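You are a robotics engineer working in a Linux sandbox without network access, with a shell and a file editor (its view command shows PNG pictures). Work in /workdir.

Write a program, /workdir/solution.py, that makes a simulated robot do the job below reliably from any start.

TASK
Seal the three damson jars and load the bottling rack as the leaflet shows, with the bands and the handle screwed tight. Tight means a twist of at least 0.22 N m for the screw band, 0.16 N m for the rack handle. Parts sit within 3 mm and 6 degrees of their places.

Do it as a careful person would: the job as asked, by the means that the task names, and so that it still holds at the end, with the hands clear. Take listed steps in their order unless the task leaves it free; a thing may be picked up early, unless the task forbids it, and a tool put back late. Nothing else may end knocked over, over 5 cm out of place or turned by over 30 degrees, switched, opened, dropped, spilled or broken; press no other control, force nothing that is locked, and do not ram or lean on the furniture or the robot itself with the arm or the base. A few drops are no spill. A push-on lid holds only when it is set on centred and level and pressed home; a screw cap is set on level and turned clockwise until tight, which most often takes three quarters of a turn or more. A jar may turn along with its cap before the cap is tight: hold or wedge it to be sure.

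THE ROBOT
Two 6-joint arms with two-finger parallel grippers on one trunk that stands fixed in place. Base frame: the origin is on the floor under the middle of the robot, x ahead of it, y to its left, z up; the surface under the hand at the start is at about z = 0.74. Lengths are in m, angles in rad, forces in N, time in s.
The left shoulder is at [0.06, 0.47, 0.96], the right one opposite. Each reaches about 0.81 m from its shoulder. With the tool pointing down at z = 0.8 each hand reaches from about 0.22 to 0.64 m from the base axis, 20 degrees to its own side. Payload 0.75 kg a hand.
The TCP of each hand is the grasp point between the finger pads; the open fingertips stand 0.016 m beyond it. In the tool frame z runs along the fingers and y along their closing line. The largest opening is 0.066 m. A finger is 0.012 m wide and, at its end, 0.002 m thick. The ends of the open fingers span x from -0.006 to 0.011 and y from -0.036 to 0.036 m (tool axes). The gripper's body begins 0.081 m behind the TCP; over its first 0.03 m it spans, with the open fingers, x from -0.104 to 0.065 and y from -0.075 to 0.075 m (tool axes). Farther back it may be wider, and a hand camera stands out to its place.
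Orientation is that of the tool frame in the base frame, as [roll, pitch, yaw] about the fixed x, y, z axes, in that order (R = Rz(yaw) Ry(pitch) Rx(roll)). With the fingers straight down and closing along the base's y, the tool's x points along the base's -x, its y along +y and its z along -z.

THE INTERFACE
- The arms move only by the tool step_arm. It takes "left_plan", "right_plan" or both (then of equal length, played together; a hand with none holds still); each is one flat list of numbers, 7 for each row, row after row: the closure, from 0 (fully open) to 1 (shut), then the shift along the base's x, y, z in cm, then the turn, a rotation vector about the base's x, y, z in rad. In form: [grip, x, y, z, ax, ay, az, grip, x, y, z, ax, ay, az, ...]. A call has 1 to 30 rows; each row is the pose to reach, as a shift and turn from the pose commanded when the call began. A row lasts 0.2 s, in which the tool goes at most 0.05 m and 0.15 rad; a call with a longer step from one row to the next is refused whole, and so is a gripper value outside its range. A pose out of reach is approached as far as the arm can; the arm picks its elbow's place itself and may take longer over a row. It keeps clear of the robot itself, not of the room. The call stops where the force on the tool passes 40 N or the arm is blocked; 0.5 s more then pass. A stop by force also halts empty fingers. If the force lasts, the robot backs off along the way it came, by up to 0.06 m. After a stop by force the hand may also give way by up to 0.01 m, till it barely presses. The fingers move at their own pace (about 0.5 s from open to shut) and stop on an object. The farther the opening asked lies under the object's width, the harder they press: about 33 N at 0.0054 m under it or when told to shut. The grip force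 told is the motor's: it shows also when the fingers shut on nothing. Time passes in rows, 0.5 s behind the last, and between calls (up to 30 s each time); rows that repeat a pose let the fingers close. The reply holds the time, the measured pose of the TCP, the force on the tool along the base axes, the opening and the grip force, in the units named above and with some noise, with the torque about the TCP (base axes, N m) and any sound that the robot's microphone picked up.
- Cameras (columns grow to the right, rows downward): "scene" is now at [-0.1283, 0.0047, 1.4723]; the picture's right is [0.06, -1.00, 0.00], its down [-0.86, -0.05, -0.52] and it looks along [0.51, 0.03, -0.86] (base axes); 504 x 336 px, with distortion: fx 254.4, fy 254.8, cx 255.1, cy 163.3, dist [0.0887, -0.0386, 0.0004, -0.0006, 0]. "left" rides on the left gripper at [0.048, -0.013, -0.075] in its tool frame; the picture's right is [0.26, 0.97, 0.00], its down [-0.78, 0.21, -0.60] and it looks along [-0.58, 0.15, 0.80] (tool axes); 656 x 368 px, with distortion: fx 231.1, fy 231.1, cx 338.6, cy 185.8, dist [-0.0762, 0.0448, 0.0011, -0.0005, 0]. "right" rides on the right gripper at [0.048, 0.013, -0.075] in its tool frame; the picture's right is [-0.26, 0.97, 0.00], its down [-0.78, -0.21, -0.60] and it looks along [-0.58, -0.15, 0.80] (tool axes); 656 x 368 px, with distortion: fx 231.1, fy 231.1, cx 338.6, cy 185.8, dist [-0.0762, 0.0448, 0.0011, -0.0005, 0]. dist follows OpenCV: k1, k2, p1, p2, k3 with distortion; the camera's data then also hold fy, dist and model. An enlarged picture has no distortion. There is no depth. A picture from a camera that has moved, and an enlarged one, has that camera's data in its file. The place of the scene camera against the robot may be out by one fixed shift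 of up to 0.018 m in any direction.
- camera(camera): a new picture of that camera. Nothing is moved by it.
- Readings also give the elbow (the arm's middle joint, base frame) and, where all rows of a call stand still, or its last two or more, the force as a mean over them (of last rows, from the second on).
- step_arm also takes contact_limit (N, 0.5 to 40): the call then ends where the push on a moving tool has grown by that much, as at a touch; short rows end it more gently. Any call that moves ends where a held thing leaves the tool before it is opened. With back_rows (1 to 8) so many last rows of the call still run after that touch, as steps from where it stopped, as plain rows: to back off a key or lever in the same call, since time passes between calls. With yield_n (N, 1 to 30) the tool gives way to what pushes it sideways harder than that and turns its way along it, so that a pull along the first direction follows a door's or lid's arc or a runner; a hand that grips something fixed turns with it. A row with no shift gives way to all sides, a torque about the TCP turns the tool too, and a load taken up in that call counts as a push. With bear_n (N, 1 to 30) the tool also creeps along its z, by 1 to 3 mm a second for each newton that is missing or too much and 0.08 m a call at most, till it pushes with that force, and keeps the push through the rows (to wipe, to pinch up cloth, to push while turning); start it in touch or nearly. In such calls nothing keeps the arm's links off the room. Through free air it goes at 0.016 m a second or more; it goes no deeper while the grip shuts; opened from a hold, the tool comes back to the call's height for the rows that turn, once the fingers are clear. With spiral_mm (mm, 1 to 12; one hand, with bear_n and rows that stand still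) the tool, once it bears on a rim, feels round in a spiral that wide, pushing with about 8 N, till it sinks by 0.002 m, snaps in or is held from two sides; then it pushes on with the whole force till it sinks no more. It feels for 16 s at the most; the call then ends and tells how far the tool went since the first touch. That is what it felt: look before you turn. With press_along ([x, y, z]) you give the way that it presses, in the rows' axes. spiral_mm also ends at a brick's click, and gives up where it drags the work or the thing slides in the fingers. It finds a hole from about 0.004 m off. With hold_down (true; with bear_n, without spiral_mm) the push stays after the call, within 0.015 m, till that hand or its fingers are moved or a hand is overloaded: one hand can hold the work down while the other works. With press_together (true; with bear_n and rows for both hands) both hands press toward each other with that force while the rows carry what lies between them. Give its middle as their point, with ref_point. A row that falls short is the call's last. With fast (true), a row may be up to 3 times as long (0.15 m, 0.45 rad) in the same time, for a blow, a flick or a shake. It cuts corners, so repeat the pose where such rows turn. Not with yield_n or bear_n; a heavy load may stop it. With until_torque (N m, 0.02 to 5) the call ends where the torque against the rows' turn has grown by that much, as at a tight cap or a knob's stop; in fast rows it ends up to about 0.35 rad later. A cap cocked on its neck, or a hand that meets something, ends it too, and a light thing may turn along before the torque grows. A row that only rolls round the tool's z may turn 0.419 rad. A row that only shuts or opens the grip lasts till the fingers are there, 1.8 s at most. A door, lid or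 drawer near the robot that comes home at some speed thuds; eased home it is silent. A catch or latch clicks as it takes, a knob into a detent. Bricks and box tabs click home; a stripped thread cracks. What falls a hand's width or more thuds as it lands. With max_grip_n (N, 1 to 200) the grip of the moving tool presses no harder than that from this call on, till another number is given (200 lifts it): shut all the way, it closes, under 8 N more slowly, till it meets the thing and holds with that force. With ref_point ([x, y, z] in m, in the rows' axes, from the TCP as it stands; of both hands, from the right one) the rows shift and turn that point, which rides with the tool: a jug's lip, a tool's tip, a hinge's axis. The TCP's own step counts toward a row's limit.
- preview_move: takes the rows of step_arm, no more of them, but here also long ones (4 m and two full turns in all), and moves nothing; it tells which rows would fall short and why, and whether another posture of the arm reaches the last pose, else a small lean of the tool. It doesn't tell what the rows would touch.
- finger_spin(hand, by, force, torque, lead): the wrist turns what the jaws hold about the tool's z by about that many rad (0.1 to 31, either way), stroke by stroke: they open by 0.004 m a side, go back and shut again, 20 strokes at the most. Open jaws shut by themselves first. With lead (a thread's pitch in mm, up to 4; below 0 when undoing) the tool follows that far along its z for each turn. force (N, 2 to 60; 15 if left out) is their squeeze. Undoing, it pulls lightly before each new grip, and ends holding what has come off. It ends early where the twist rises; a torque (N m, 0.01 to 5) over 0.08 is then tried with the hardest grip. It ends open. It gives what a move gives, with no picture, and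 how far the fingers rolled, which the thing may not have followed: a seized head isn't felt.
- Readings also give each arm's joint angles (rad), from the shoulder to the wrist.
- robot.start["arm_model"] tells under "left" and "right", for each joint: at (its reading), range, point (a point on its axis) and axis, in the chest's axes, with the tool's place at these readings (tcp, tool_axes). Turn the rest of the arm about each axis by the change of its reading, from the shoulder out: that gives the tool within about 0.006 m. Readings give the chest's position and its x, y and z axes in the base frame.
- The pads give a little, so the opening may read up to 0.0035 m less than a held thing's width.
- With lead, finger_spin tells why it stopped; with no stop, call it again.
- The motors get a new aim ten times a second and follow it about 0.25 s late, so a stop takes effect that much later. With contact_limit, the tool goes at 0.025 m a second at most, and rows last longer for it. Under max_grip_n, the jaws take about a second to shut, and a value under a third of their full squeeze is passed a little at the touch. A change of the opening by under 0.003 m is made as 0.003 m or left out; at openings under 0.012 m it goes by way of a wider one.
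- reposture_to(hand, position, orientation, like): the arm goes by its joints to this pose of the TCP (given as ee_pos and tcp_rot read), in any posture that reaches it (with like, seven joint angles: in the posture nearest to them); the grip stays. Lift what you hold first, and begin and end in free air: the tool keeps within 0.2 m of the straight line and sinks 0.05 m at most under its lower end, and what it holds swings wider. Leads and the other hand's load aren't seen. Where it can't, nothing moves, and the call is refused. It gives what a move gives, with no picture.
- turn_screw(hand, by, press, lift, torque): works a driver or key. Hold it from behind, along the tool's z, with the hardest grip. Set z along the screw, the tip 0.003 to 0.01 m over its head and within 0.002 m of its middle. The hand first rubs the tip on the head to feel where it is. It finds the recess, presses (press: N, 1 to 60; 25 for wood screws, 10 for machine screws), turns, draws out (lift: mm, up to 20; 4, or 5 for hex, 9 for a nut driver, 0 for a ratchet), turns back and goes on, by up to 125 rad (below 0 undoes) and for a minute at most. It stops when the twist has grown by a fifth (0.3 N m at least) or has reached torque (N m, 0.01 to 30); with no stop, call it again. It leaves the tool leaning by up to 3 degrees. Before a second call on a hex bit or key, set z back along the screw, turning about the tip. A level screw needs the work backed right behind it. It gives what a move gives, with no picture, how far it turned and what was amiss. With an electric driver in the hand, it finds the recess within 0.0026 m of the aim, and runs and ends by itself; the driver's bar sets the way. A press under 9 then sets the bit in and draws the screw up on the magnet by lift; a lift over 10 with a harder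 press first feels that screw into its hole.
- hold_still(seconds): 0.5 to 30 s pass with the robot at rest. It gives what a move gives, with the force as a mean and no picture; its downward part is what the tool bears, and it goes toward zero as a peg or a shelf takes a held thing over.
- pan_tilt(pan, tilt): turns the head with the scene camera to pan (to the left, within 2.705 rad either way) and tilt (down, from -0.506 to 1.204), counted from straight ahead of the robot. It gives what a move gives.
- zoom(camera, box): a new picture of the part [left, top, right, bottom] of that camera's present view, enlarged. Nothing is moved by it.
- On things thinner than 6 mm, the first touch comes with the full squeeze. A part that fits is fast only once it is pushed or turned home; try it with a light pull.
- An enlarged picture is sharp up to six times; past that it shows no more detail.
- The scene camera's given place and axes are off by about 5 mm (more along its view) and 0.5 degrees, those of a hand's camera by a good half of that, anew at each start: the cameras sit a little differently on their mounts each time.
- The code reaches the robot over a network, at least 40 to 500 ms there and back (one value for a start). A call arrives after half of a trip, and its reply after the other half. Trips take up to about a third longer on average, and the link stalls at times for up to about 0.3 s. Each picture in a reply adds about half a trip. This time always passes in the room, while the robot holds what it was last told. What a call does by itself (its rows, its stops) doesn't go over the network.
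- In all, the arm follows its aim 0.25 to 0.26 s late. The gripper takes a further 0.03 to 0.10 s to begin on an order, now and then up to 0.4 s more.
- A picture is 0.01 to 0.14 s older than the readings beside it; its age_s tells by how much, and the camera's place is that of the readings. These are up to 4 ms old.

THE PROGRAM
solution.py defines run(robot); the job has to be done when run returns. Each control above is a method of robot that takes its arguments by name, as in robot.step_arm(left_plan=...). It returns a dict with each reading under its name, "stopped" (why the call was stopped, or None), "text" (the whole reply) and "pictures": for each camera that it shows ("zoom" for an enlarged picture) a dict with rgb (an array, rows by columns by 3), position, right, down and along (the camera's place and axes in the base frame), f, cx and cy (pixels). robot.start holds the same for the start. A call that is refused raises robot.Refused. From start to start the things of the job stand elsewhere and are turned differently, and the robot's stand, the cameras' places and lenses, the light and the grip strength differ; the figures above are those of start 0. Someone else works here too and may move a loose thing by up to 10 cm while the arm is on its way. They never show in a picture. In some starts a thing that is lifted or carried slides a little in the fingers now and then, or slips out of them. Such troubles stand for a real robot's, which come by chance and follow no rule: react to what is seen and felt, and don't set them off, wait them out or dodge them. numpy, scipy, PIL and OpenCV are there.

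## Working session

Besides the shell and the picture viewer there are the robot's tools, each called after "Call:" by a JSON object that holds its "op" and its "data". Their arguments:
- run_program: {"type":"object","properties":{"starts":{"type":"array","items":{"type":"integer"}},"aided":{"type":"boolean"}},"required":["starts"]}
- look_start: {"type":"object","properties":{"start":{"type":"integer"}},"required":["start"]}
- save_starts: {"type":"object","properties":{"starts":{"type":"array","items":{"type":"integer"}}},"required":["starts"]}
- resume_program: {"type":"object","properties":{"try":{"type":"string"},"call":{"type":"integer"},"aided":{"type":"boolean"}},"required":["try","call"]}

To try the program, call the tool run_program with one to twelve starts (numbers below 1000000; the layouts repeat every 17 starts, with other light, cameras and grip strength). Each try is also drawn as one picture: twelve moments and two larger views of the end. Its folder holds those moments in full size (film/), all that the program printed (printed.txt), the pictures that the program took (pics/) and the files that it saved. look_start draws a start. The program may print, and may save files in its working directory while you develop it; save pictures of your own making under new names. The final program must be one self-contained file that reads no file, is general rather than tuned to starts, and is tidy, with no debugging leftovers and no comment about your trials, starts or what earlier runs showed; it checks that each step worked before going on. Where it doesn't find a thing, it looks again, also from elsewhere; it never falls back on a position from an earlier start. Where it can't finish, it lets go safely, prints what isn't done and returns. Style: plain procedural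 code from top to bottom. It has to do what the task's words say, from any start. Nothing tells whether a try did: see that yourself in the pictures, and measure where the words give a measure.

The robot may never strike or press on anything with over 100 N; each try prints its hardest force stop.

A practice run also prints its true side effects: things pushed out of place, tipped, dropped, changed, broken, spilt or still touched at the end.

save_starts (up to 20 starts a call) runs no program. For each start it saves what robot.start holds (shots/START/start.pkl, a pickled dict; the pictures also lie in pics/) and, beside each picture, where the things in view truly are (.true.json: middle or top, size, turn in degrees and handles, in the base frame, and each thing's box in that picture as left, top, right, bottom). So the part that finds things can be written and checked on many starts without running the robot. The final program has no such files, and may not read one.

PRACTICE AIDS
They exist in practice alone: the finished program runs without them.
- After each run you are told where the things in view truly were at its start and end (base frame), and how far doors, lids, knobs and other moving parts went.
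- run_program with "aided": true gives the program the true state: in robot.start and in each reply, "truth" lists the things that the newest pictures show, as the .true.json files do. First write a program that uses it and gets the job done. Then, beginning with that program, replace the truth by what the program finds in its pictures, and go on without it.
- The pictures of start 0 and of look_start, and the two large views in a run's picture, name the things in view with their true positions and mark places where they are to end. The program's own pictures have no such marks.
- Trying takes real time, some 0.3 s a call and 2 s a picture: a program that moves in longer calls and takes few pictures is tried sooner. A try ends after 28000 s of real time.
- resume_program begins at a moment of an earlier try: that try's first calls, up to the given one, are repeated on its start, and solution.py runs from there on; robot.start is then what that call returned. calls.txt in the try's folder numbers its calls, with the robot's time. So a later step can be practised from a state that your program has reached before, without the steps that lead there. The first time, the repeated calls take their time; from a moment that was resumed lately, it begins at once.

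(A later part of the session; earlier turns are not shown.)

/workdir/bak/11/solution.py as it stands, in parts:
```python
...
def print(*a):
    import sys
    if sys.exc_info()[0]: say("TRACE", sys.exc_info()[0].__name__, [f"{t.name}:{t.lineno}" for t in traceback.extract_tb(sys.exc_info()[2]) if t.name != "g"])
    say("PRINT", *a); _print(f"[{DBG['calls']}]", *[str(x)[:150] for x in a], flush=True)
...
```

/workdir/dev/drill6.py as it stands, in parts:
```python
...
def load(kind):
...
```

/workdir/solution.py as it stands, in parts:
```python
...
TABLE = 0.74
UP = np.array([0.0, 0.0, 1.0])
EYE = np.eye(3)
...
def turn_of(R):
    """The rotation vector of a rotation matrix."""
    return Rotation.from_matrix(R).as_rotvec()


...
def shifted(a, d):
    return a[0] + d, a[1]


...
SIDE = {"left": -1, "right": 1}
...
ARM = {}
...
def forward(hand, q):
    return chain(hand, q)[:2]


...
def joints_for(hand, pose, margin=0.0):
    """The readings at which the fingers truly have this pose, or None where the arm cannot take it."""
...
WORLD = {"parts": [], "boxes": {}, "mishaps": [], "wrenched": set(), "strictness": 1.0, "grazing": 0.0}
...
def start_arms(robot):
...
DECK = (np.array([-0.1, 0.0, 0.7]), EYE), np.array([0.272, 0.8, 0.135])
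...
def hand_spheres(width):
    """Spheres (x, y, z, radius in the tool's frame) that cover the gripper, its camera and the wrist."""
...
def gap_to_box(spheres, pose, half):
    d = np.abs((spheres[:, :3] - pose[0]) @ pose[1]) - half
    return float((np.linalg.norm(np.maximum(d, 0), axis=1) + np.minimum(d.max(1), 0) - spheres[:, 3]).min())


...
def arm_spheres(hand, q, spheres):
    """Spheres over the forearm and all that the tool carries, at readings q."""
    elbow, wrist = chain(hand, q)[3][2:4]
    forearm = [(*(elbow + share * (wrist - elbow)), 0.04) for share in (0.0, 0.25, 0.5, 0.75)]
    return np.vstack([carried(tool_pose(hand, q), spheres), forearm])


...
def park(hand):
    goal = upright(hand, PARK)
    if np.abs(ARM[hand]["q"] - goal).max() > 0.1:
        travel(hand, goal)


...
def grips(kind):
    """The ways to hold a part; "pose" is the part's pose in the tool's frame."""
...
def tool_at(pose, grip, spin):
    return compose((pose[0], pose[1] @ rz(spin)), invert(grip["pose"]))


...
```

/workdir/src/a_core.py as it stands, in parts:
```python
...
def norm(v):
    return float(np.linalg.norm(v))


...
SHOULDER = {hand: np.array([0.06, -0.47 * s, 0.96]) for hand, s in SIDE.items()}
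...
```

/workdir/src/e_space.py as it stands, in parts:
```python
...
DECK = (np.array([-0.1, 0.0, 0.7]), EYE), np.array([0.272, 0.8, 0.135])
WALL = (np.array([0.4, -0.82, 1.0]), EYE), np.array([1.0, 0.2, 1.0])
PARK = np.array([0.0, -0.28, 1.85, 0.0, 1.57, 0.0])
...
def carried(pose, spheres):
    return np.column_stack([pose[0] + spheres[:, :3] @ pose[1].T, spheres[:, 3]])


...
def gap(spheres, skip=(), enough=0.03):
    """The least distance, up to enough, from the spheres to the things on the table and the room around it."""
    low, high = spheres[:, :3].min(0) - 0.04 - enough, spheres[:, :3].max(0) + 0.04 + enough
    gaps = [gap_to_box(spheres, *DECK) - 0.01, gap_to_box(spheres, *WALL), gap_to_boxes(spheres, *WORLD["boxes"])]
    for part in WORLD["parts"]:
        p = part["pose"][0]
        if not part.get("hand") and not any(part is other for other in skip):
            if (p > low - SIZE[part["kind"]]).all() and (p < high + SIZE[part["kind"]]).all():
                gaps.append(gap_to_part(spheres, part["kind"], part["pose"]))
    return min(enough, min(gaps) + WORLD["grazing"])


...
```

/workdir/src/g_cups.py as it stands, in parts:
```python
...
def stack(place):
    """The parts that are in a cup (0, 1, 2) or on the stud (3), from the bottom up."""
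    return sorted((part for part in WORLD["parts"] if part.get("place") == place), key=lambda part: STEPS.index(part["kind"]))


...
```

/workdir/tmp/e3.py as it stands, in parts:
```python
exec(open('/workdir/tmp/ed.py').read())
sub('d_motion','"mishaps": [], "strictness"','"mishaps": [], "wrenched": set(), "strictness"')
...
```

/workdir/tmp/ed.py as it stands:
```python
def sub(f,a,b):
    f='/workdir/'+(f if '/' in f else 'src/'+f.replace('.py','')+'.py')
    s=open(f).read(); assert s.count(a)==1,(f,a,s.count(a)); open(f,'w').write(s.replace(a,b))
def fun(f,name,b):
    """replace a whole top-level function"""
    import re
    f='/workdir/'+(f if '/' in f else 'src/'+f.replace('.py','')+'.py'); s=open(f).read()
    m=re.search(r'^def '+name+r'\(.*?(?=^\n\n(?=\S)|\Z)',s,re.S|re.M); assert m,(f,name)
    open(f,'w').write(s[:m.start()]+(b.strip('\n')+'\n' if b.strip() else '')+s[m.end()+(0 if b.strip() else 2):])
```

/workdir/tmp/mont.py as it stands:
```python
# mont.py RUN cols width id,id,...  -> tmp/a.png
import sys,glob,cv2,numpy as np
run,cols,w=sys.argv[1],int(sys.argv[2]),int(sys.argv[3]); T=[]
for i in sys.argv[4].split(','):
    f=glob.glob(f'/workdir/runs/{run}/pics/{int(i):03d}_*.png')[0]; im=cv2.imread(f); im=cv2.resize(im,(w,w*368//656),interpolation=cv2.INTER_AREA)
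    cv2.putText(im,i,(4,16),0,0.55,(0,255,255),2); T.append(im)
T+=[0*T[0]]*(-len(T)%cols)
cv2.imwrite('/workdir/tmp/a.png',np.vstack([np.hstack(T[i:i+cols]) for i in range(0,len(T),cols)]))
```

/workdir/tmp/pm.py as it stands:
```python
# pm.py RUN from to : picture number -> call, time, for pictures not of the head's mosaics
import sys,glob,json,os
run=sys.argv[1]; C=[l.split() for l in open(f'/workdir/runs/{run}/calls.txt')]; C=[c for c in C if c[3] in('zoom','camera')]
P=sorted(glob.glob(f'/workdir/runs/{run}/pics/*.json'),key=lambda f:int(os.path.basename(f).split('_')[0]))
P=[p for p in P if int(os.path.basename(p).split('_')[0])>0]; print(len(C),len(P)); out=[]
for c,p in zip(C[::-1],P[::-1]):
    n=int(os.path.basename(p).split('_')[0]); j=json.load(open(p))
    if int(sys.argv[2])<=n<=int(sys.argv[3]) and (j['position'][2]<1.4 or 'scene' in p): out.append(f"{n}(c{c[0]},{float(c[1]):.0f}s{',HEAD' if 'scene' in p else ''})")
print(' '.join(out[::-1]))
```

```bash
cd /workdir && cat build.sh; sed -n 1,60p dev/drill6.py; grep -rn "preview" --include=*.py . 2>/dev/null | grep -v "^./runs" | head -5
```

```text
#!/bin/sh
# ./build.sh            -> final solution.py
# [SNAP=file] ./build.sh dev [files] -> with logging (and an experiment's run())
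cd /workdir
if [ "$1" = dev ]; then shift; cat src/[a-z]_*.py dev/dbg.py "$@" > solution.py; echo "run = guarded(run)" >> solution.py
  if [ -n "$SNAP" ]; then echo "SNAP = '$(base64 -w0 $SNAP)'" >> solution.py; python3 -c "import pickle,sys;print('resume at call',pickle.load(open('$SNAP','rb'))[2])"; else echo "SNAP = None" >> solution.py; fi
else cat src/[a-z]_*.py > solution.py; fi
python3 -m py_compile solution.py && wc -l solution.py
import random
def topple():
    part = random.choice([p for p in loose("jar") if not lying("jar", p["pose"])])
    starts = firm("jar", stances("jar", part["pose"], [part]))
    if not starts or lying_on(part): return
    key = min(starts, key=starts.get); hand = key[0]
    take(hand, part, grips("jar")[key[1]])
    if draw_in(hand): return
    lift(hand); poses = resting_poses(part); random.shuffle(poses); found = []
    for pose in poses:
        for a in range(8):
            P = (pose[0] + 0.032 * UP, rz(a * np.pi / 4) @ ry(np.radians(50))); tool = best_stance(hand, P, part["hold"], [part])[1]
            if tool is not None and shoulder_load(hand, joints_for(hand, tool), 2.7) < EASY_LOAD: found.append(tool)
        if found: break
    tool = random.choice(found); travel(hand, upright(hand, reachable(hand, shifted(tool, 0.06 * UP)))); glide(hand, tool, free=False)
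    let_go(hand, 0.066); forget(part); WORLD["mishaps"].pop(); say("TOPPLED")
_load6 = load
def load(kind):
    if kind != "jar": return
    take_stock("jar", False)
    for i in range(2):
        try: topple()
        except Exception as e: print("DRILL", e)
        take_stock("jar", True)
    print("lying", sum(lying(p["kind"], p["pose"]) for p in WORLD["parts"]), "missing", missing("jar"))
    _load6("jar")
./dev/t4.py:27:    r = order("preview_move", left_plan=[0, 0, 0, 1, 0, 0, 0]); print(r["text"])
./bak/03/dev/t4.py:27:    r = order("preview_move", left_plan=[0, 0, 0, 1, 0, 0, 0]); print(r["text"])
./bak/11/dev/t4.py:27:    r = order("preview_move", left_plan=[0, 0, 0, 1, 0, 0, 0]); print(r["text"])
./bak/08/dev/t4.py:27:    r = order("preview_move", left_plan=[0, 0, 0, 1, 0, 0, 0]); print(r["text"])
./bak/07/dev/t4.py:27:    r = order("preview_move", left_plan=[0, 0, 0, 1, 0, 0, 0]); print(r["text"])
```

```bash
cd /workdir && cat > dev/drill7.py <<'E'
import pickle, random
def preview(hand, qs):
    start, plan = forward(hand, ARM[hand]["aim"]), []
    for q in qs:
        p, R = forward(hand, q)
        plan += [0.0, *(100 * (p - start[0])), *turn_of(R @ start[1].T)]
    return WORLD["robot"].preview_move(**{hand + "_plan": [float(x) for x in plan]})
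def run(robot):
    start_arms(robot); random.seed(1); out = []
    for hand in SIDE: park(hand)
    G = grips("lid")[:10]; n = 0
    while len(out) < 900:
        hand = "right"; pose = np.array([random.uniform(0.15, 0.30), random.uniform(-0.6, 0.0), TABLE]), EYE
        grip = random.choice(G); spin = random.uniform(0, 6.283); tool = tool_at(pose, grip, spin); q = joints_for(hand, tool, 0.02)
        if q is None: continue
        around = arm_spheres(hand, q, hand_spheres(0.066))
        if gap_to_box(around, *DECK) < -0.04 or gap_to_box(around, *DECK) > 0.07: continue
        ups = [joints_for(hand, shifted(tool, z * UP)) for z in np.arange(0.16, -0.001, -0.02)]
        if any(u is None for u in ups) or np.abs(np.diff(ups, axis=0)).max() > 0.5: continue
        a = ARM[hand]["aim"]; qs = [a + (ups[0] - a) * s for s in np.arange(1, 12) / 12] + ups
        try: r = preview(hand, qs)
        except robot.Refused as e: print("refused", e); n += 1; assert n < 5; continue
        out.append((hand, qs, r["text"]))
    pickle.dump(out, open("previews.pkl", "wb"))
E
cat src/[a-z]_*.py dev/drill7.py > solution.py
```

```text
(no output)
```

Call:
{"op": "run_program", "data": {"starts": [233], "aided": true}}

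```text
start 233: the program ran to its end; ended at 110 s after 904 calls; force stops 0; side effects: none; picture: runs/054_start233/film.png
truly, at the start (base frame, m): bottling rack middle [0.341, -0.078, 0.757], turned -91.0 degrees; damson jar middle [0.23, 0.104, 0.786], turned 105.0 degrees; rubber ring middle [0.395, -0.267, 0.759], turned -90.0 degrees; glass lid middle [0.284, -0.242, 0.745], turned 9.0 degrees; damson jar middle [0.24, 0.254, 0.786], turned -120.0 degrees; rubber ring middle [0.393, -0.352, 0.76], turned -87.0 degrees; glass lid middle [0.286, -0.34, 0.745], turned 135.0 degrees; damson jar middle [0.425, 0.352, 0.786], turned 40.0 degrees; rubber ring middle [0.394, -0.437, 0.759], turned -90.0 degrees; glass lid middle [0.233, -0.515, 0.745], turned -170.0 degrees; bottling thermometer middle [0.444, -0.354, 0.762], turned -98.0 degrees; screw band middle [0.527, 0.115, 0.751], turned 43.0 degrees; screw band middle [0.327, 0.397, 0.751], turned -103.0 degrees; screw band middle [0.514, -0.049, 0.751], turned -78.0 degrees; rack handle middle [0.347, -0.365, 0.768], turned -108.0 degrees; ring rest middle [0.394, -0.352, 0.749], turned -90.0 degrees
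truly, at the end (base frame, m): bottling rack middle [0.341, -0.078, 0.757], turned -91.0 degrees; damson jar middle [0.23, 0.104, 0.786], turned 105.0 degrees; rubber ring middle [0.395, -0.267, 0.759], turned -90.0 degrees; glass lid middle [0.284, -0.242, 0.745], turned 9.0 degrees; damson jar middle [0.24, 0.254, 0.786], turned -120.0 degrees; rubber ring middle [0.393, -0.351, 0.76], turned -86.0 degrees; glass lid middle [0.286, -0.34, 0.745], turned 135.0 degrees; damson jar middle [0.425, 0.352, 0.786], turned 40.0 degrees; rubber ring middle [0.394, -0.437, 0.759], turned -90.0 degrees; glass lid middle [0.233, -0.515, 0.745], turned -170.0 degrees; bottling thermometer middle [0.444, -0.354, 0.762], turned -98.0 degrees; screw band middle [0.527, 0.115, 0.751], turned 43.0 degrees; screw band middle [0.327, 0.397, 0.751], turned -103.0 degrees; screw band middle [0.514, -0.049, 0.751], turned -78.0 degrees; rack handle middle [0.347, -0.368, 0.768], turned -106.0 degrees; ring rest middle [0.394, -0.352, 0.749], turned -90.0 degrees
```

```bash
cd /workdir && python3 - <<'E'
import pickle,collections,re
o=pickle.load(open('runs/054_start233/previews.pkl','rb'))
c=collections.Counter(re.sub(r'-?\d+\.?\d*','N',t)[:330] for _,_,t in o)
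for k,v in c.most_common(12): print(v,k,'\n')
for _,_,t in o:
    if 'short' in t and len(t)>200: print(t); break
E
```

```text
418 every row is in reach 

137 right hand would fall short: row N, N, N, N, N (row N: the arm would meet the robot's body; short by N m and N rad; no clear posture reaches the last pose from here) 

54 right hand would fall short: row N, N (row N: the arm would meet the robot's body; short by N m and N rad; no clear posture reaches the last pose from here; it does with the tool turned by [N, N, N] rad about the base axes) 

50 right hand would fall short: row N, N, N (row N: the arm would meet the robot's body; short by N m and N rad; no clear posture reaches the last pose from here; it does with the tool turned by [N, N, N] rad about the base axes) 

46 right hand would fall short: row N, N, N, N (row N: the arm would meet the robot's body; short by N m and N rad; no clear posture reaches the last pose from here; it does with the tool turned by [N, N, N] rad about the base axes) 

36 right hand would fall short: row N, N, N, N, N (row N: the arm would meet the robot's body; short by N m and N rad; no clear posture reaches the last pose from here; it does with the tool turned by [N, N, N] rad about the base axes) 

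36 right hand would fall short: row N (row N: the arm would meet the robot's body; short by N m and N rad; no clear posture reaches the last pose from here; it does with the tool turned by [N, N, N] rad about the base axes) 

17 right hand would fall short: row N, N, N, N, N, N, N, N, N, N (row N: joint N at its end (N is at the shoulder); short by N m and N rad; another posture of the arm reaches the last pose) 

17 right hand would fall short: row N, N, N, N, N, N, N, N, N (row N: joint N at its end (N is at the shoulder); short by N m and N rad; another posture of the arm reaches the last pose) 

12 right hand would fall short: row N, N, N, N, N, N, N, N (row N: the arm would meet the robot's body; short by N m and N rad; no clear posture reaches the last pose from here) 

11 right hand would fall short: row N, N, N, N, N (row N: the arm would meet the robot's body; short by N m and N rad; another posture of the arm reaches the last pose) 

9 right hand would fall short: row N, N, N, N, N, N, N (row N: the arm would meet the robot's body; short by N m and N rad; no clear posture reaches the last pose from here) 

right hand would fall short: row 18, 19, 20 (row 18: the arm would meet the robot's body; short by 0.014 m and 0.0 rad; no clear posture reaches the last pose from here; it does with the tool turned by [-0.052, 0.209, 0.157] rad about the base axes)
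```

```bash
cd /workdir && cat > tmp/pv.py <<'E'
import pickle,re,sys,glob,numpy as np
src=''.join(open(f).read() for f in sorted(glob.glob('/workdir/src/[a-z]_*.py'))); exec(src)
o=pickle.load(open('/workdir/runs/054_start233/previews.pkl','rb'))
S=hand_spheres(0.066); D=[]
for hand,qs,t in o:
    m=re.search(r'short: row ([\d, ]+) \(row (\d+): (.*?); short by ([\d.]+) m and ([\d.]+)',t)
    first=int(m.group(2))-1 if m else 20
    if m and 'body' not in m.group(3): continue
    for i in range(11,min(first+1,20)):
        if i==first and first==11: continue
        pose=forward(hand,qs[i]); D.append((i==first,pose,qs[i],float(m.group(4)) if i==first else 0,i))
    if first<=11: D.append((2,forward(hand,qs[first]),qs[first],float(m.group(4)),first))
if __name__=='__main__':
    print(len(D),sum(d[0]==1 for d in D),sum(d[0]==2 for d in D))
    rows=[(d[0],gap_to_box(carried(d[1],S),*DECK),*d[1][0],d[3]) for d in D if d[0]<2]; rows=np.array(rows)
    for lo in np.arange(-0.03,0.08,0.005):
        k=(rows[:,1]>=lo)&(rows[:,1]<lo+0.005); print(f'{lo:.3f} n={k.sum()} blocked={int(rows[k,0].sum())}', 'y of blocked',np.round(np.sort(rows[k&(rows[:,0]==1),3]),2).tolist() if lo>0.004 else '')
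E
python3 tmp/pv.py
```

```text
6221 411 3
-0.030 n=0 blocked=0 y of blocked 
-0.025 n=2 blocked=2 y of blocked 
-0.020 n=28 blocked=26 y of blocked 
-0.015 n=83 blocked=82 y of blocked 
-0.010 n=61 blocked=61 y of blocked 
-0.005 n=109 blocked=92 y of blocked 
0.000 n=180 blocked=84 y of blocked 
0.005 n=368 blocked=28 y of blocked [-0.57, -0.56, -0.55, -0.55, -0.54, -0.54, -0.53, -0.51, -0.51, -0.5, -0.48, -0.47, -0.44, -0.43, -0.41, -0.4, -0.4, -0.4, -0.4, -0.36, -0.32, -0.22, -0.19, -0.17, -0.13, -0.08, -0.03, -0.02]
0.010 n=242 blocked=8 y of blocked [-0.56, -0.49, -0.48, -0.47, -0.47, -0.45, -0.42, -0.4]
0.015 n=215 blocked=1 y of blocked [-0.48]
0.020 n=229 blocked=2 y of blocked [-0.5, -0.47]
0.025 n=435 blocked=10 y of blocked [-0.58, -0.55, -0.53, -0.53, -0.49, -0.49, -0.43, -0.39, -0.37, -0.37]
0.030 n=290 blocked=2 y of blocked [-0.56, -0.45]
0.035 n=292 blocked=0 y of blocked []
0.040 n=287 blocked=1 y of blocked [-0.5]
0.045 n=522 blocked=12 y of blocked [-0.53, -0.52, -0.51, -0.51, -0.5, -0.47, -0.46, -0.45, -0.45, -0.43, -0.42, -0.37]
0.050 n=307 blocked=0 y of blocked []
0.055 n=320 blocked=0 y of blocked []
0.060 n=314 blocked=0 y of blocked []
0.065 n=546 blocked=0 y of blocked []
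0.070 n=294 blocked=0 y of blocked []
0.075 n=230 blocked=0 y of blocked []
```

```bash
cd /workdir && cat > tmp/pv2.py <<'E'
exec(open('/workdir/tmp/pv.py').read().split("if __name__")[0])
D=[d for d in D if d[0]<2]
P=[arm_spheres.__call__ and carried(d[1],S) for d in D]; B=np.array([d[0] for d in D],bool)
g=np.array([gap_to_box(p,*DECK) for p in P]); keep=g>0.009
P=[p for p,k in zip(P,keep) if k]; B=B[keep]; print(len(P),B.sum()); A=np.array(P); res=[]
for hx in np.arange(0.06,0.17,0.01):
  for hy in np.arange(0.05,0.15,0.01):
    for top in (0.85,0.86,0.87,0.88,0.9,0.92,0.95,1.0):
        d=np.abs(A[:,:,:3]-[0.06,-0.47,0.7])-[hx,hy,top-0.7]
        gg=(np.linalg.norm(np.maximum(d,0),axis=2)+np.minimum(d.max(2),0)-A[:,:,3]).min(1)
        need=gg[B].max(); res.append((int((gg[~B]<=need).sum()),'box',round(hx,3),round(hy,3),top,round(need,4)))
for r in np.arange(0.06,0.17,0.01):
    for top in (0.85,0.86,0.87,0.88,0.9,0.92,0.95,1.0):
        d=np.stack([np.hypot(A[:,:,0]-0.06,A[:,:,1]+0.47)-r,A[:,:,2]-top],2)
        gg=(np.linalg.norm(np.maximum(d,0),axis=2)+np.minimum(d.max(2),0)-A[:,:,3]).min(1)
        need=gg[B].max(); res.append((int((gg[~B]<=need).sum()),'cyl',round(r,3),top,round(need,4)))
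for x in sorted(res)[:10]: print(x)
for x in sorted(r for r in res if r[1]=='cyl')[:3]: print(x)
E
python3 tmp/pv2.py
```

```text
5451 37
(31, 'cyl', np.float64(0.07), 0.85, np.float64(0.0532))
(32, 'cyl', np.float64(0.06), 0.86, np.float64(0.0589))
(32, 'cyl', np.float64(0.07), 0.86, np.float64(0.0495))
(34, 'cyl', np.float64(0.06), 0.85, np.float64(0.0629))
(36, 'cyl', np.float64(0.08), 0.86, np.float64(0.0415))
(36, 'cyl', np.float64(0.09), 0.87, np.float64(0.0284))
(40, 'cyl', np.float64(0.09), 0.86, np.float64(0.0323))
(42, 'box', np.float64(0.07), np.float64(0.05), 0.88, np.float64(0.0368))
(42, 'box', np.float64(0.08), np.float64(0.05), 0.88, np.float64(0.0279))
(43, 'cyl', np.float64(0.08), 0.87, np.float64(0.0384))
(31, 'cyl', np.float64(0.07), 0.85, np.float64(0.0532))
(32, 'cyl', np.float64(0.06), 0.86, np.float64(0.0589))
(32, 'cyl', np.float64(0.07), 0.86, np.float64(0.0495))
```

```bash
cd /workdir && cat > tmp/pv3.py <<'E'
exec(open('/workdir/tmp/pv.py').read().split("if __name__")[0])
D=[d for d in D if d[0]<2]
P=[carried(d[1],S) for d in D]; B=np.array([d[0] for d in D],bool)
g=np.array([gap_to_box(p,*DECK) for p in P]); keep=g>0.009
D=[d for d,k in zip(D,keep) if k]; A=np.array([p for p,k in zip(P,keep) if k]); B=B[keep]; res=[]
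for x0 in (0.04,0.06,0.08,0.1):
  for z0 in np.arange(0.78,0.98,0.01):
    d=np.linalg.norm(A[:,:,:3]-[x0,-0.47,z0],axis=2)-A[:,:,3]; gg=d.min(1)
    need=gg[B].max(); res.append((int((gg[~B]<=need).sum()),x0,round(z0,3),round(need,4)))
for x in sorted(res)[:5]: print(x)
d=np.linalg.norm(A[:,:,:3]-[0.06,-0.47,0.85],axis=2)-A[:,:,3]
for i in np.where(B)[0]:
    k=d[i].argmin(); print(np.round(D[i][1][0],3),'sphere',np.round(S[k]*1e3),'at',np.round(A[i,k,:3],3),round(d[i,k],3),'short',D[i][3])
E
python3 tmp/pv3.py | cut -c1-150
```

```text
(30, 0.04, np.float64(0.83), np.float64(0.1416))
(32, 0.06, np.float64(0.83), np.float64(0.1244))
(34, 0.04, np.float64(0.84), np.float64(0.1382))
(43, 0.06, np.float64(0.84), np.float64(0.1215))
(46, 0.04, np.float64(0.82), np.float64(0.1464))
[ 0.161 -0.584  0.874] sphere [ 7. 35. 16.  0.] at [ 0.143 -0.551  0.868] 0.117 short 0.008
[ 0.21  -0.491  0.874] sphere [-21.  59. -33.   0.] at [ 0.157 -0.444  0.882] 0.105 short 0.008
[ 0.157 -0.368  0.895] sphere [  7. -35.  16.   0.] at [ 0.136 -0.399  0.886] 0.11 short 0.012
[ 0.234 -0.467  0.836] sphere [-30.  60. -56.   0.] at [ 0.157 -0.452  0.875] 0.102 short 0.016
[ 0.161 -0.365  0.874] sphere [  7. -35.  16.   0.] at [ 0.158 -0.403  0.868] 0.12 short 0.004
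[ 0.204 -0.526  0.874] sphere [ -0.  54. -23.   0.] at [ 0.164 -0.486  0.89 ] 0.113 short 0.007
[ 0.2   -0.427  0.875] sphere [ 7. 35. 16.  0.] at [ 0.163 -0.423  0.866] 0.114 short 0.016
[ 0.231 -0.452  0.838] sphere [ 25.  60. -56.   0.] at [ 0.158 -0.469  0.879] 0.102 short 0.017
[ 0.194 -0.46   0.897] sphere [ 7. 35. 16.  0.] at [ 0.162 -0.444  0.883] 0.11 short 0.01
[ 0.198 -0.433  0.894] sphere [ 7. 35. 16.  0.] at [ 0.16  -0.436  0.888] 0.112 short 0.005
[ 0.196 -0.391  0.874] sphere [-21. -59. -33.   0.] at [ 0.155 -0.449  0.882] 0.103 short 0.016
[ 0.265 -0.498  0.816] sphere [ -80.    0. -112.   31.] at [ 0.186 -0.41   0.886] 0.114 short 0.004
[ 0.204 -0.548  0.875] sphere [-21.  59. -33.   0.] at [ 0.152 -0.502  0.89 ] 0.105 short 0.013
[ 0.219 -0.399  0.856] sphere [-30. -60. -56.   0.] at [ 0.15  -0.436  0.895] 0.107 short 0.01
[ 0.197 -0.51   0.896] sphere [  7. -35.  16.   0.] at [ 0.16  -0.509  0.885] 0.112 short 0.014
[ 0.241 -0.468  0.835] sphere [  0.  56. -85.  23.] at [ 0.175 -0.434  0.905] 0.109 short 0.011
[ 0.255 -0.474  0.835] sphere [  0. -56. -85.  23.] at [ 0.184 -0.495  0.905] 0.115 short 0.004
[ 0.205 -0.487  0.876] sphere [ 13. -46.  -6.   0.] at [ 0.159 -0.493  0.887] 0.108 short 0.017
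[ 0.183 -0.447  0.897] sphere [ 7. 35. 16.  0.] at [ 0.152 -0.429  0.883] 0.106 short 0.019
[ 0.193 -0.535  0.874] sphere [ 7. 35. 16.  0.] at [ 0.167 -0.507  0.868] 0.114 short 0.018
[ 0.221 -0.484  0.858] sphere [ 19.  59. -33.   0.] at [ 0.155 -0.494  0.881] 0.103 short 0.02
[ 0.259 -0.446  0.874] sphere [ -80.    0. -112.   31.] at [ 0.171 -0.549  0.897] 0.113 short 0.011
[ 0.199 -0.514  0.896] sphere [ 8. 37. 12.  0.] at [ 0.163 -0.5    0.889] 0.114 short 0.009
[ 0.199 -0.469  0.895] sphere [ 2. 39.  7.  0.] at [ 0.16  -0.465  0.891] 0.108 short 0.005
[ 0.167 -0.529  0.895] sphere [ 7. 33. 16.  0.] at [ 0.166 -0.493  0.886] 0.115 short 0.004
[ 0.196 -0.445  0.894] sphere [  7. -35.  16.   0.] at [ 0.16  -0.458  0.888] 0.108 short 0.004
[ 0.272 -0.498  0.836] sphere [ -80.    0. -112.   31.] at [ 0.163 -0.545  0.906] 0.108 short 0.02
[ 0.253 -0.486  0.834] sphere [  0.  56. -85.  23.] at [ 0.181 -0.448  0.894] 0.107 short 0.014
[ 0.233 -0.479  0.836] sphere [-30.  60. -56.   0.] at [ 0.158 -0.457  0.875] 0.102 short 0.012
[ 0.253 -0.561  0.816] sphere [ -80.    0. -112.   31.] at [ 0.19  -0.46   0.886] 0.105 short 0.017
[ 0.262 -0.418  0.757] sphere [ -80.    0. -112.   31.] at [ 0.196 -0.462  0.869] 0.106 short 0.017
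[ 0.171 -0.366  0.874] sphere [  7. -35.  16.   0.] at [ 0.153 -0.401  0.868] 0.118 short 0.01
[ 0.185 -0.498  0.897] sphere [  7. -35.  16.   0.] at [ 0.153 -0.514  0.883] 0.108 short 0.021
[ 0.193 -0.521  0.895] sphere [ 7. 35. 16.  0.] at [ 0.161 -0.501  0.886] 0.111 short 0.012
[ 0.189 -0.417  0.894] sphere [  2. -35.  16.   0.] at [ 0.155 -0.431  0.884] 0.108 short 0.016
[ 0.245 -0.561  0.855] sphere [ -80.    0. -112.   31.] at [ 0.189 -0.444  0.901] 0.11 short 0.005
[ 0.24  -0.513  0.834] sphere [  0.  56. -85.  23.] at [ 0.18  -0.457  0.894] 0.106 short 0.015
```

```bash
cd /workdir && python3 tmp/pm.py 053_start233 60 420 | cut -c1-2500
```

```text
498 498
60(c49,96s) 64(c52,106s) 68(c55,116s) 72(c58,126s) 76(c61,135s) 79(c63,141s) 81(c65,146s,HEAD) 100(c84,150s,HEAD) 121(c104,166s) 123(c106,170s) 126(c108,188s) 128(c110,193s) 133(c114,220s) 135(c116,222s) 145(c124,240s) 147(c126,245s) 161(c138,267s) 165(c141,286s) 167(c143,289s) 177(c152,307s) 179(c154,310s) 193(c167,332s) 199(c172,353s) 202(c175,363s,HEAD) 222(c195,378s) 225(c197,384s) 227(c199,393s) 229(c201,398s) 232(c203,410s) 234(c205,413s) 236(c207,418s) 238(c209,427s) 240(c211,430s) 243(c213,436s) 247(c217,453s) 249(c219,457s) 253(c222,462s) 255(c224,467s) 257(c226,472s) 259(c228,483s) 263(c231,491s) 265(c233,495s) 268(c236,502s) 270(c238,509s) 273(c240,515s) 275(c242,526s) 278(c245,536s) 280(c247,540s) 283(c249,549s,HEAD) 303(c269,564s) 305(c271,570s) 308(c273,579s) 310(c275,584s) 312(c277,596s) 314(c279,600s) 316(c281,604s) 319(c283,614s) 321(c285,618s) 323(c287,623s) 325(c289,632s) 327(c291,637s) 332(c295,654s) 334(c297,659s) 337(c300,664s) 339(c302,669s) 341(c304,674s) 344(c306,685s) 347(c309,693s) 349(c311,697s) 352(c314,704s) 354(c316,711s) 357(c319,720s) 360(c321,732s) 363(c324,742s) 365(c326,745s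) 367(c328,756s,HEAD) 387(c348,771s) 389(c350,776s) 391(c352,785s) 393(c354,791s) 397(c357,805s) 399(c359,810s) 401(c361,821s) 403(c363,824s) 405(c365,829s) 407(c367,838s) 409(c369,840s) 412(c371,846s) 414(c373,854s) 416(c375,859s) 418(c377,867s) 420(c379,872s)
```

```bash
cd /workdir && python3 tmp/mont.py 053_start233 4 330 100,121,123,193,199,202,222,225,227,229,232,234,236,238,240,243,283,367,387,389,391,393,397,399
```

```text
(no output)
```

View /workdir/tmp/a.png

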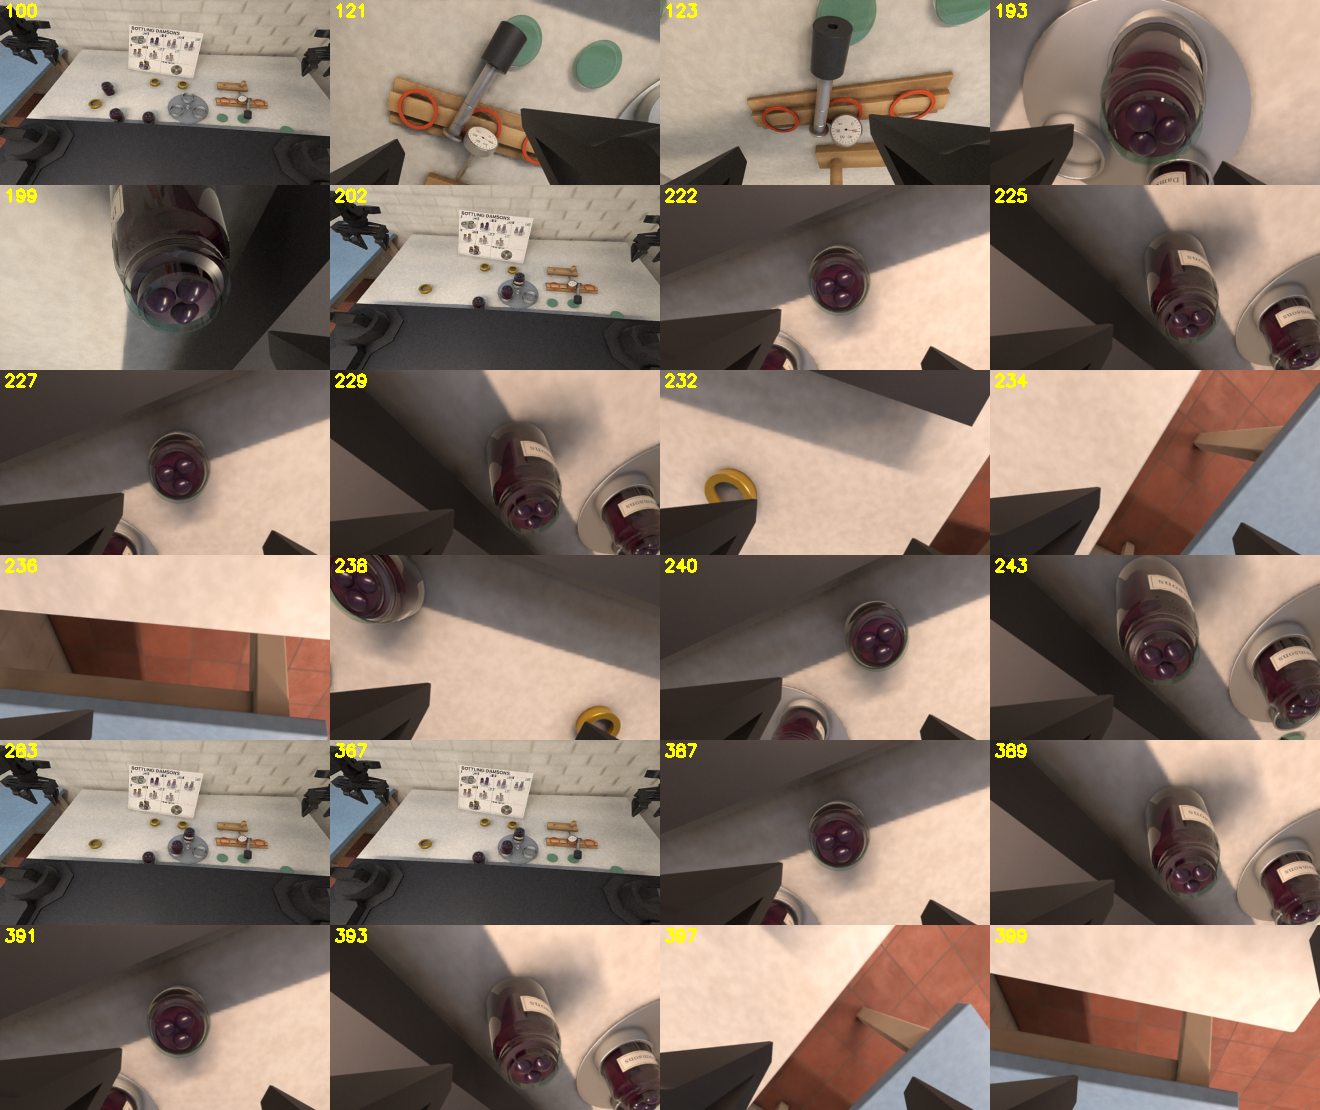

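```bash
cd /workdir && python3 - <<'E'
exec(open('/workdir/tmp/ed.py').read())
sub('e_space','''WALL = (np''','''PEDESTALS = np.array(list(SHOULDER.values())) - 0.13 * UP, 0.135  # balls that the robot keeps its hands out of
WALL = (np''')
sub('e_space','''    for part in WORLD["parts"]:
        p = part["pose"][0]''','''    gaps += [(np.linalg.norm(spheres[:, :3] - p, axis=1) - spheres[:, 3]).min() - PEDESTALS[1] for p in PEDESTALS[0]]
    for part in WORLD["parts"]:
        p = part["pose"][0]''')
E
cat > tmp/pv4.py <<'E'
exec(open('/workdir/tmp/pv.py').read().split("if __name__")[0])
D=[d for d in D if d[0]<2]; g=np.array([gap(carried(d[1],S)) for d in D]); B=np.array([d[0] for d in D],bool)
print('blocked with gap>0.001:',(B&(g>0.001)).sum(),' free with gap<0.001',(~B&(g<0.001)).sum())
for d,gg,b in zip(D,g,B):
    if not b and gg<-0.016: P=carried(d[1],S); k=(P[:,0]-P[:,3]).argmin(); print(np.round(d[1][0],3),round(gg,3),np.round(P[k],3))
E
python3 tmp/pv4.py | head -30; cat dev/dbg.py | head -80
```

```text
blocked with gap>0.001: 0  free with gap<0.001 1098
[ 0.265 -0.604  0.917] -0.162 [ 0.215 -0.669  0.977  0.023]
[ 0.265 -0.604  0.897] -0.162 [ 0.215 -0.669  0.957  0.023]
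[ 0.265 -0.604  0.877] -0.162 [ 0.215 -0.669  0.937  0.023]
[ 0.265 -0.604  0.857] -0.162 [ 0.215 -0.669  0.917  0.023]
[ 0.265 -0.604  0.837] -0.162 [ 0.215 -0.669  0.897  0.023]
[ 0.265 -0.604  0.817] -0.162 [ 0.215 -0.669  0.877  0.023]
[ 0.265 -0.604  0.797] -0.162 [ 0.215 -0.669  0.857  0.023]
[ 0.265 -0.604  0.777] -0.162 [ 0.215 -0.669  0.837  0.023]
[ 0.265 -0.604  0.757] -0.162 [ 0.215 -0.669  0.817  0.023]
[ 0.161 -0.584  0.914] -0.04 [ 0.143 -0.551  0.908  0.   ]
[ 0.161 -0.584  0.894] -0.04 [ 0.143 -0.551  0.888  0.   ]
[ 0.191 -0.562  0.914] -0.084 [ 0.154 -0.609  0.951  0.   ]
[ 0.191 -0.562  0.894] -0.084 [ 0.154 -0.609  0.931  0.   ]
[ 0.191 -0.562  0.874] -0.084 [ 0.154 -0.609  0.911  0.   ]
[ 0.191 -0.562  0.854] -0.084 [ 0.154 -0.609  0.891  0.   ]
[ 0.259 -0.585  0.917] -0.036 [ 0.205 -0.599  1.002  0.023]
[ 0.259 -0.585  0.897] -0.036 [ 0.205 -0.599  0.982  0.023]
[ 0.259 -0.585  0.877] -0.036 [ 0.205 -0.599  0.962  0.023]
[ 0.259 -0.585  0.857] -0.036 [ 0.205 -0.599  0.942  0.023]
[ 0.259 -0.585  0.837] -0.036 [ 0.205 -0.599  0.922  0.023]
[ 0.259 -0.585  0.817] -0.036 [ 0.205 -0.599  0.902  0.023]
[ 0.259 -0.585  0.797] -0.036 [ 0.205 -0.599  0.882  0.023]
[ 0.259 -0.585  0.777] -0.036 [ 0.205 -0.599  0.862  0.023]
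[ 0.259 -0.585  0.757] -0.036 [ 0.205 -0.599  0.842  0.023]
[ 0.201 -0.542  0.914] -0.082 [ 0.155 -0.58   0.951  0.   ]
[ 0.201 -0.542  0.894] -0.082 [ 0.155 -0.58   0.931  0.   ]
[ 0.201 -0.542  0.874] -0.082 [ 0.155 -0.58   0.911  0.   ]
[ 0.201 -0.542  0.854] -0.082 [ 0.155 -0.58   0.891  0.   ]
[ 0.231 -0.574  0.918] -0.073 [ 0.175 -0.609  0.996  0.023]


# ======== DEV ONLY ========
import pickle, time, traceback, os
np.set_printoptions(precision=1, suppress=True, linewidth=200)
DBG = {"n": 0, "calls": 0, "log": [], "views": [], "truth": None, "t0": time.time(), "fits": 0, "last": {}}
_print = print
def say(*a):
    with open("debug.txt", "a") as f: _print(f"[{DBG['calls']}]", *a, file=f)
def print(*a):
    import sys
    if sys.exc_info()[0]: say("TRACE", sys.exc_info()[0].__name__, [f"{t.name}:{t.lineno}" for t in traceback.extract_tb(sys.exc_info()[2]) if t.name != "g"])
    say("PRINT", *a); _print(f"[{DBG['calls']}]", *[str(x)[:150] for x in a], flush=True)
_order = order
def order(name, **k):
    r = _order(name, **k); DBG["calls"] += 1; DBG["last"] = r
    if r.get("truth") is not None:
        new = r["truth"]; DBG["truth"] = new + [t for t in DBG["truth"] or [] if not any(t["name"] == u["name"] and norm(np.subtract(t["centre"], u["centre"])) < 0.04 for u in new)][:40]; DBG["truth_now"] = new
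        for t in r["truth"]: DBG.setdefault("all", {})[t["name"], tuple(np.round(t["centre"], 2))] = t
    DBG["log"].append(dict(n=DBG["calls"], name=name, args=k, r={a: b for a, b in r.items() if a not in ("pictures", "text", "truth")},
                           arm={h: {a: np.copy(ARM[h].get(a)) for a in ("q", "aim", "sag", "band")} for h in ARM}))
    if r.get("stopped"): say("STOPPED", name, r["stopped"])
    for key in r:
        if "sound" in key or "reach" in key or "heard" in key: say("REPLY", key, r[key])
    return r
def keep_view(view):
    if "id" not in view:
        view["id"] = len(DBG["views"])
        DBG["views"].append(dict({k: view[k] for k in ("pose", "fx", "fy", "cx", "cy", "dist", "q", "tool") if k in view}, id=view["id"], call=DBG["calls"], truth=DBG.get("truth_now"), fits=[],
                                 jpg=cv2.imencode(".jpg", view["rgb"][..., ::-1], [1, 96, cv2.IMWRITE_JPEG_SAMPLING_FACTOR, 0x111111])[1], mask=np.packbits(view["mask"]), shape=view["mask"].shape))
    return DBG["views"][view["id"]]
_hand_view = hand_view
def hand_view(hand, points=None):
    v = _hand_view(hand, points); keep_view(v).update(hand=hand, width=ARM[hand]["width"]); return v
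_align = align
def align(views, parts, spread, search=0.0, covers=(), reach=0.001, roll=0.0):
    o = dict(roll=roll); f = _align(views, parts, spread, search, covers, reach, roll)
    if DBG.get("quiet"): return f
    c = middle(*parts[0])
    keep_view(views[0])["fits"].append(dict(parts=parts, spread=spread, search=search, covers=list(covers), reach=reach, o=o, fit=f, now=[(k, moved(p, c, f["motion"])) for k, p in parts]))
    if parts[0][0] != "rack" or f["good"] < 0.6 or "table" in WORLD: say(f"  fit v{views[0]['id']} {parts[0][0]} good {f['good']:.2f} n {f['count']} motion", f["motion"] * 1e3, "at", f["centre"] * 1e3)
    return f
_solve = solve_errors
def solve_errors(s):
    r = _solve(s)
    if len(s) % 7 == 0: say("  solve", r, WORLD["rack"]["pose"][0] * 1e3)
    return r
NAMES = {"bottling rack": "rack", "damson jar": "jar", "rubber ring": "ring", "glass lid": "lid", "screw band": "band", "rack handle": "handle", "bottling thermometer": "thermometer"}
def truth_near(kind, p):
    T = [t for t in DBG["truth"] or [] if NAMES.get(t["name"]) == kind]
    if not T: return None
    t = min(T, key=lambda t: norm(np.array(t["centre"]) - p)); return (np.array(t["centre"]) * 1e3).round(1).tolist(), t["yaw"], t["tilt"]
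def finish():
    if "lens" in ARM.get("left", {}): snap("end")
    pickle.dump(dict(log=DBG["log"], views=DBG["views"], arm={h: {k: v for k, v in a.items() if k != "lens"} for h, a in ARM.items()}, world={k: v for k, v in WORLD.items() if k != "robot"}, extra=DBG.get("extra"), all=DBG.get("all")), open("log.pkl", "wb"))
    print("done", "".join(p["kind"][0].upper() if p.get("tight") else p["kind"][0] for p in WORLD["parts"][1:] if p.get("done")), "t", DBG["last"].get("t"), "real", round(time.time() - DBG["t0"]), "cpu", round(time.process_time()), "pictures", len(DBG["views"]))
def snap(name):
    arm = {h: dict(a, lens={k: (np.zeros(v.shape[:2] + (0,)) if k == "rgb" else v) for k, v in a["lens"].items() if k in ("rgb", "mask", "pose", "fx", "fy", "cx", "cy", "dist")}) for h, a in ARM.items()}
    pickle.dump((arm, {k: v for k, v in WORLD.items() if k != "robot"}, DBG["calls"]), open(f"snap_{name}.pkl", "wb")); say("snap", name)
def restore(robot):
    import base64
    arm, world, DBG["calls"] = pickle.loads(base64.b64decode(SNAP)); ARM.update(arm); WORLD.update(world, robot=robot); WORLD.setdefault("mishaps", []); take_readings(robot.start)
def guarded(f):
    def run(robot):
        try: f(robot)
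        except Exception as e: print("CRASH", repr(e), [f"{t.name}:{t.lineno}" for t in traceback.extract_tb(e.__traceback__)[-5:]])
        finish()
    return run

def quietly(f):
    def g(*a, **k):
        q = DBG.get("quiet"); DBG["quiet"] = True
        try: return f(*a, **k)
        finally: DBG["quiet"] = q
    return g
_candidates = quietly(candidates)
def candidates(view, kind, fallen=False):
    F = _candidates(view, kind, fallen); d = keep_view(view); seen = []
    for f in F:
        if all(norm(f["centre"] - g["centre"]) > 0.025 for g in seen) and len(seen) < COUNT.get(kind, 1) + 1: seen.append(f)Traceback (most recent call last):
  File "/workdir/tmp/pv4.py", line 5, in <module>
    if not b and gg<-0.016: P=carried(d[1],S); k=(P[:,0]-P[:,3]).argmin(); print(np.round(d[1][0],3),round(gg,3),np.round(P[k],3))
                                                                           ~~~~~^^^^^^^^^^^^^^^^^^^^^^^^^^^^^^^^^^^^^^^^^^^^^^^^^^
BrokenPipeError: [Errno 32] Broken pipe
```

```bash
cd /workdir && cat > tmp/pv5.py <<'E'
exec(open('/workdir/tmp/pv.py').read().split("if __name__")[0])
D=[d for d in D if d[0]<2]
# for each z band: the least x (minus radius) that a free pose had
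for z0 in np.arange(0.73,0.86,0.01):
    best=1
    for d in D:
        if not d[0]:
            P=carried(d[1],S); k=(P[:,2]>=z0)&(P[:,2]<z0+0.01)&(P[:,3]==0)
            if k.any(): best=min(best,P[k,0].min())
    print(round(z0,2),round(best,3),end=' | ')
E
python3 tmp/pv5.py; ./build.sh dev
```

```text
0.73 1 | 0.74 0.18 | 0.75 0.18 | 0.76 0.18 | 0.77 0.18 | 0.78 0.179 | 0.79 0.177 | 0.8 0.179 | 0.81 0.177 | 0.82 0.177 | 0.83 0.165 | 0.84 0.134 | 0.85 0.135 | 2675 solution.py
```

Call:
{"op": "run_program", "data": {"starts": [233], "aided": true}}

```text
start 233: the program ran to its end; ended at 2081 s after 996 calls; force stops 0; side effects: none; picture: runs/055_start233/film.png
truly, at the start (base frame, m): bottling rack middle [0.341, -0.078, 0.757], turned -91.0 degrees; damson jar middle [0.23, 0.104, 0.786], turned 105.0 degrees; rubber ring middle [0.395, -0.267, 0.759], turned -90.0 degrees; glass lid middle [0.284, -0.242, 0.745], turned 9.0 degrees; damson jar middle [0.24, 0.254, 0.786], turned -120.0 degrees; rubber ring middle [0.393, -0.352, 0.76], turned -87.0 degrees; glass lid middle [0.286, -0.34, 0.745], turned 135.0 degrees; damson jar middle [0.425, 0.352, 0.786], turned 40.0 degrees; rubber ring middle [0.394, -0.437, 0.759], turned -90.0 degrees; glass lid middle [0.233, -0.515, 0.745], turned -170.0 degrees; bottling thermometer middle [0.444, -0.354, 0.762], turned -98.0 degrees; screw band middle [0.527, 0.115, 0.751], turned 43.0 degrees; screw band middle [0.327, 0.397, 0.751], turned -103.0 degrees; screw band middle [0.514, -0.049, 0.751], turned -78.0 degrees; rack handle middle [0.347, -0.365, 0.768], turned -108.0 degrees; ring rest middle [0.394, -0.352, 0.749], turned -90.0 degrees
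truly, at the end (base frame, m): bottling rack middle [0.34, -0.079, 0.757], turned -92.0 degrees; damson jar middle [0.305, -0.135, 0.79], turned -144.0 degrees; rubber ring middle [0.308, -0.022, 0.829], turned -109.0 degrees; glass lid middle [0.377, -0.185, 0.748], turned 37.0 degrees; damson jar middle [0.308, -0.022, 0.79], turned 105.0 degrees; glass lid middle [0.308, -0.022, 0.836], turned 1.0 degrees; damson jar middle [0.405, -0.081, 0.79], turned -143.0 degrees; rubber ring middle [0.305, -0.134, 0.829], turned -5.0 degrees; glass lid middle [0.405, -0.081, 0.836], turned -31.0 degrees; bottling thermometer middle [0.339, -0.079, 0.859], turned 40.0 degrees; screw band middle [0.405, -0.081, 0.831], turned -171.0 degrees; screw band middle [0.307, -0.022, 0.831], turned -64.0 degrees; screw band middle [0.305, -0.135, 0.831], turned -74.0 degrees; rack handle middle [0.34, -0.079, 0.828], turned 46.0 degrees; ring rest middle [0.394, -0.352, 0.749], turned -90.0 degrees; peg block middle [0.52, -0.328, 0.775], turned -93.0 degrees
[995] The rack is loaded. Twists felt (N m): handle 0.41, band 0.36, band 0.42, band 0.38.
[996] done jjjHBBBlllrrrt t 2080.7 real 2877 cpu 289 pictures 152
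```

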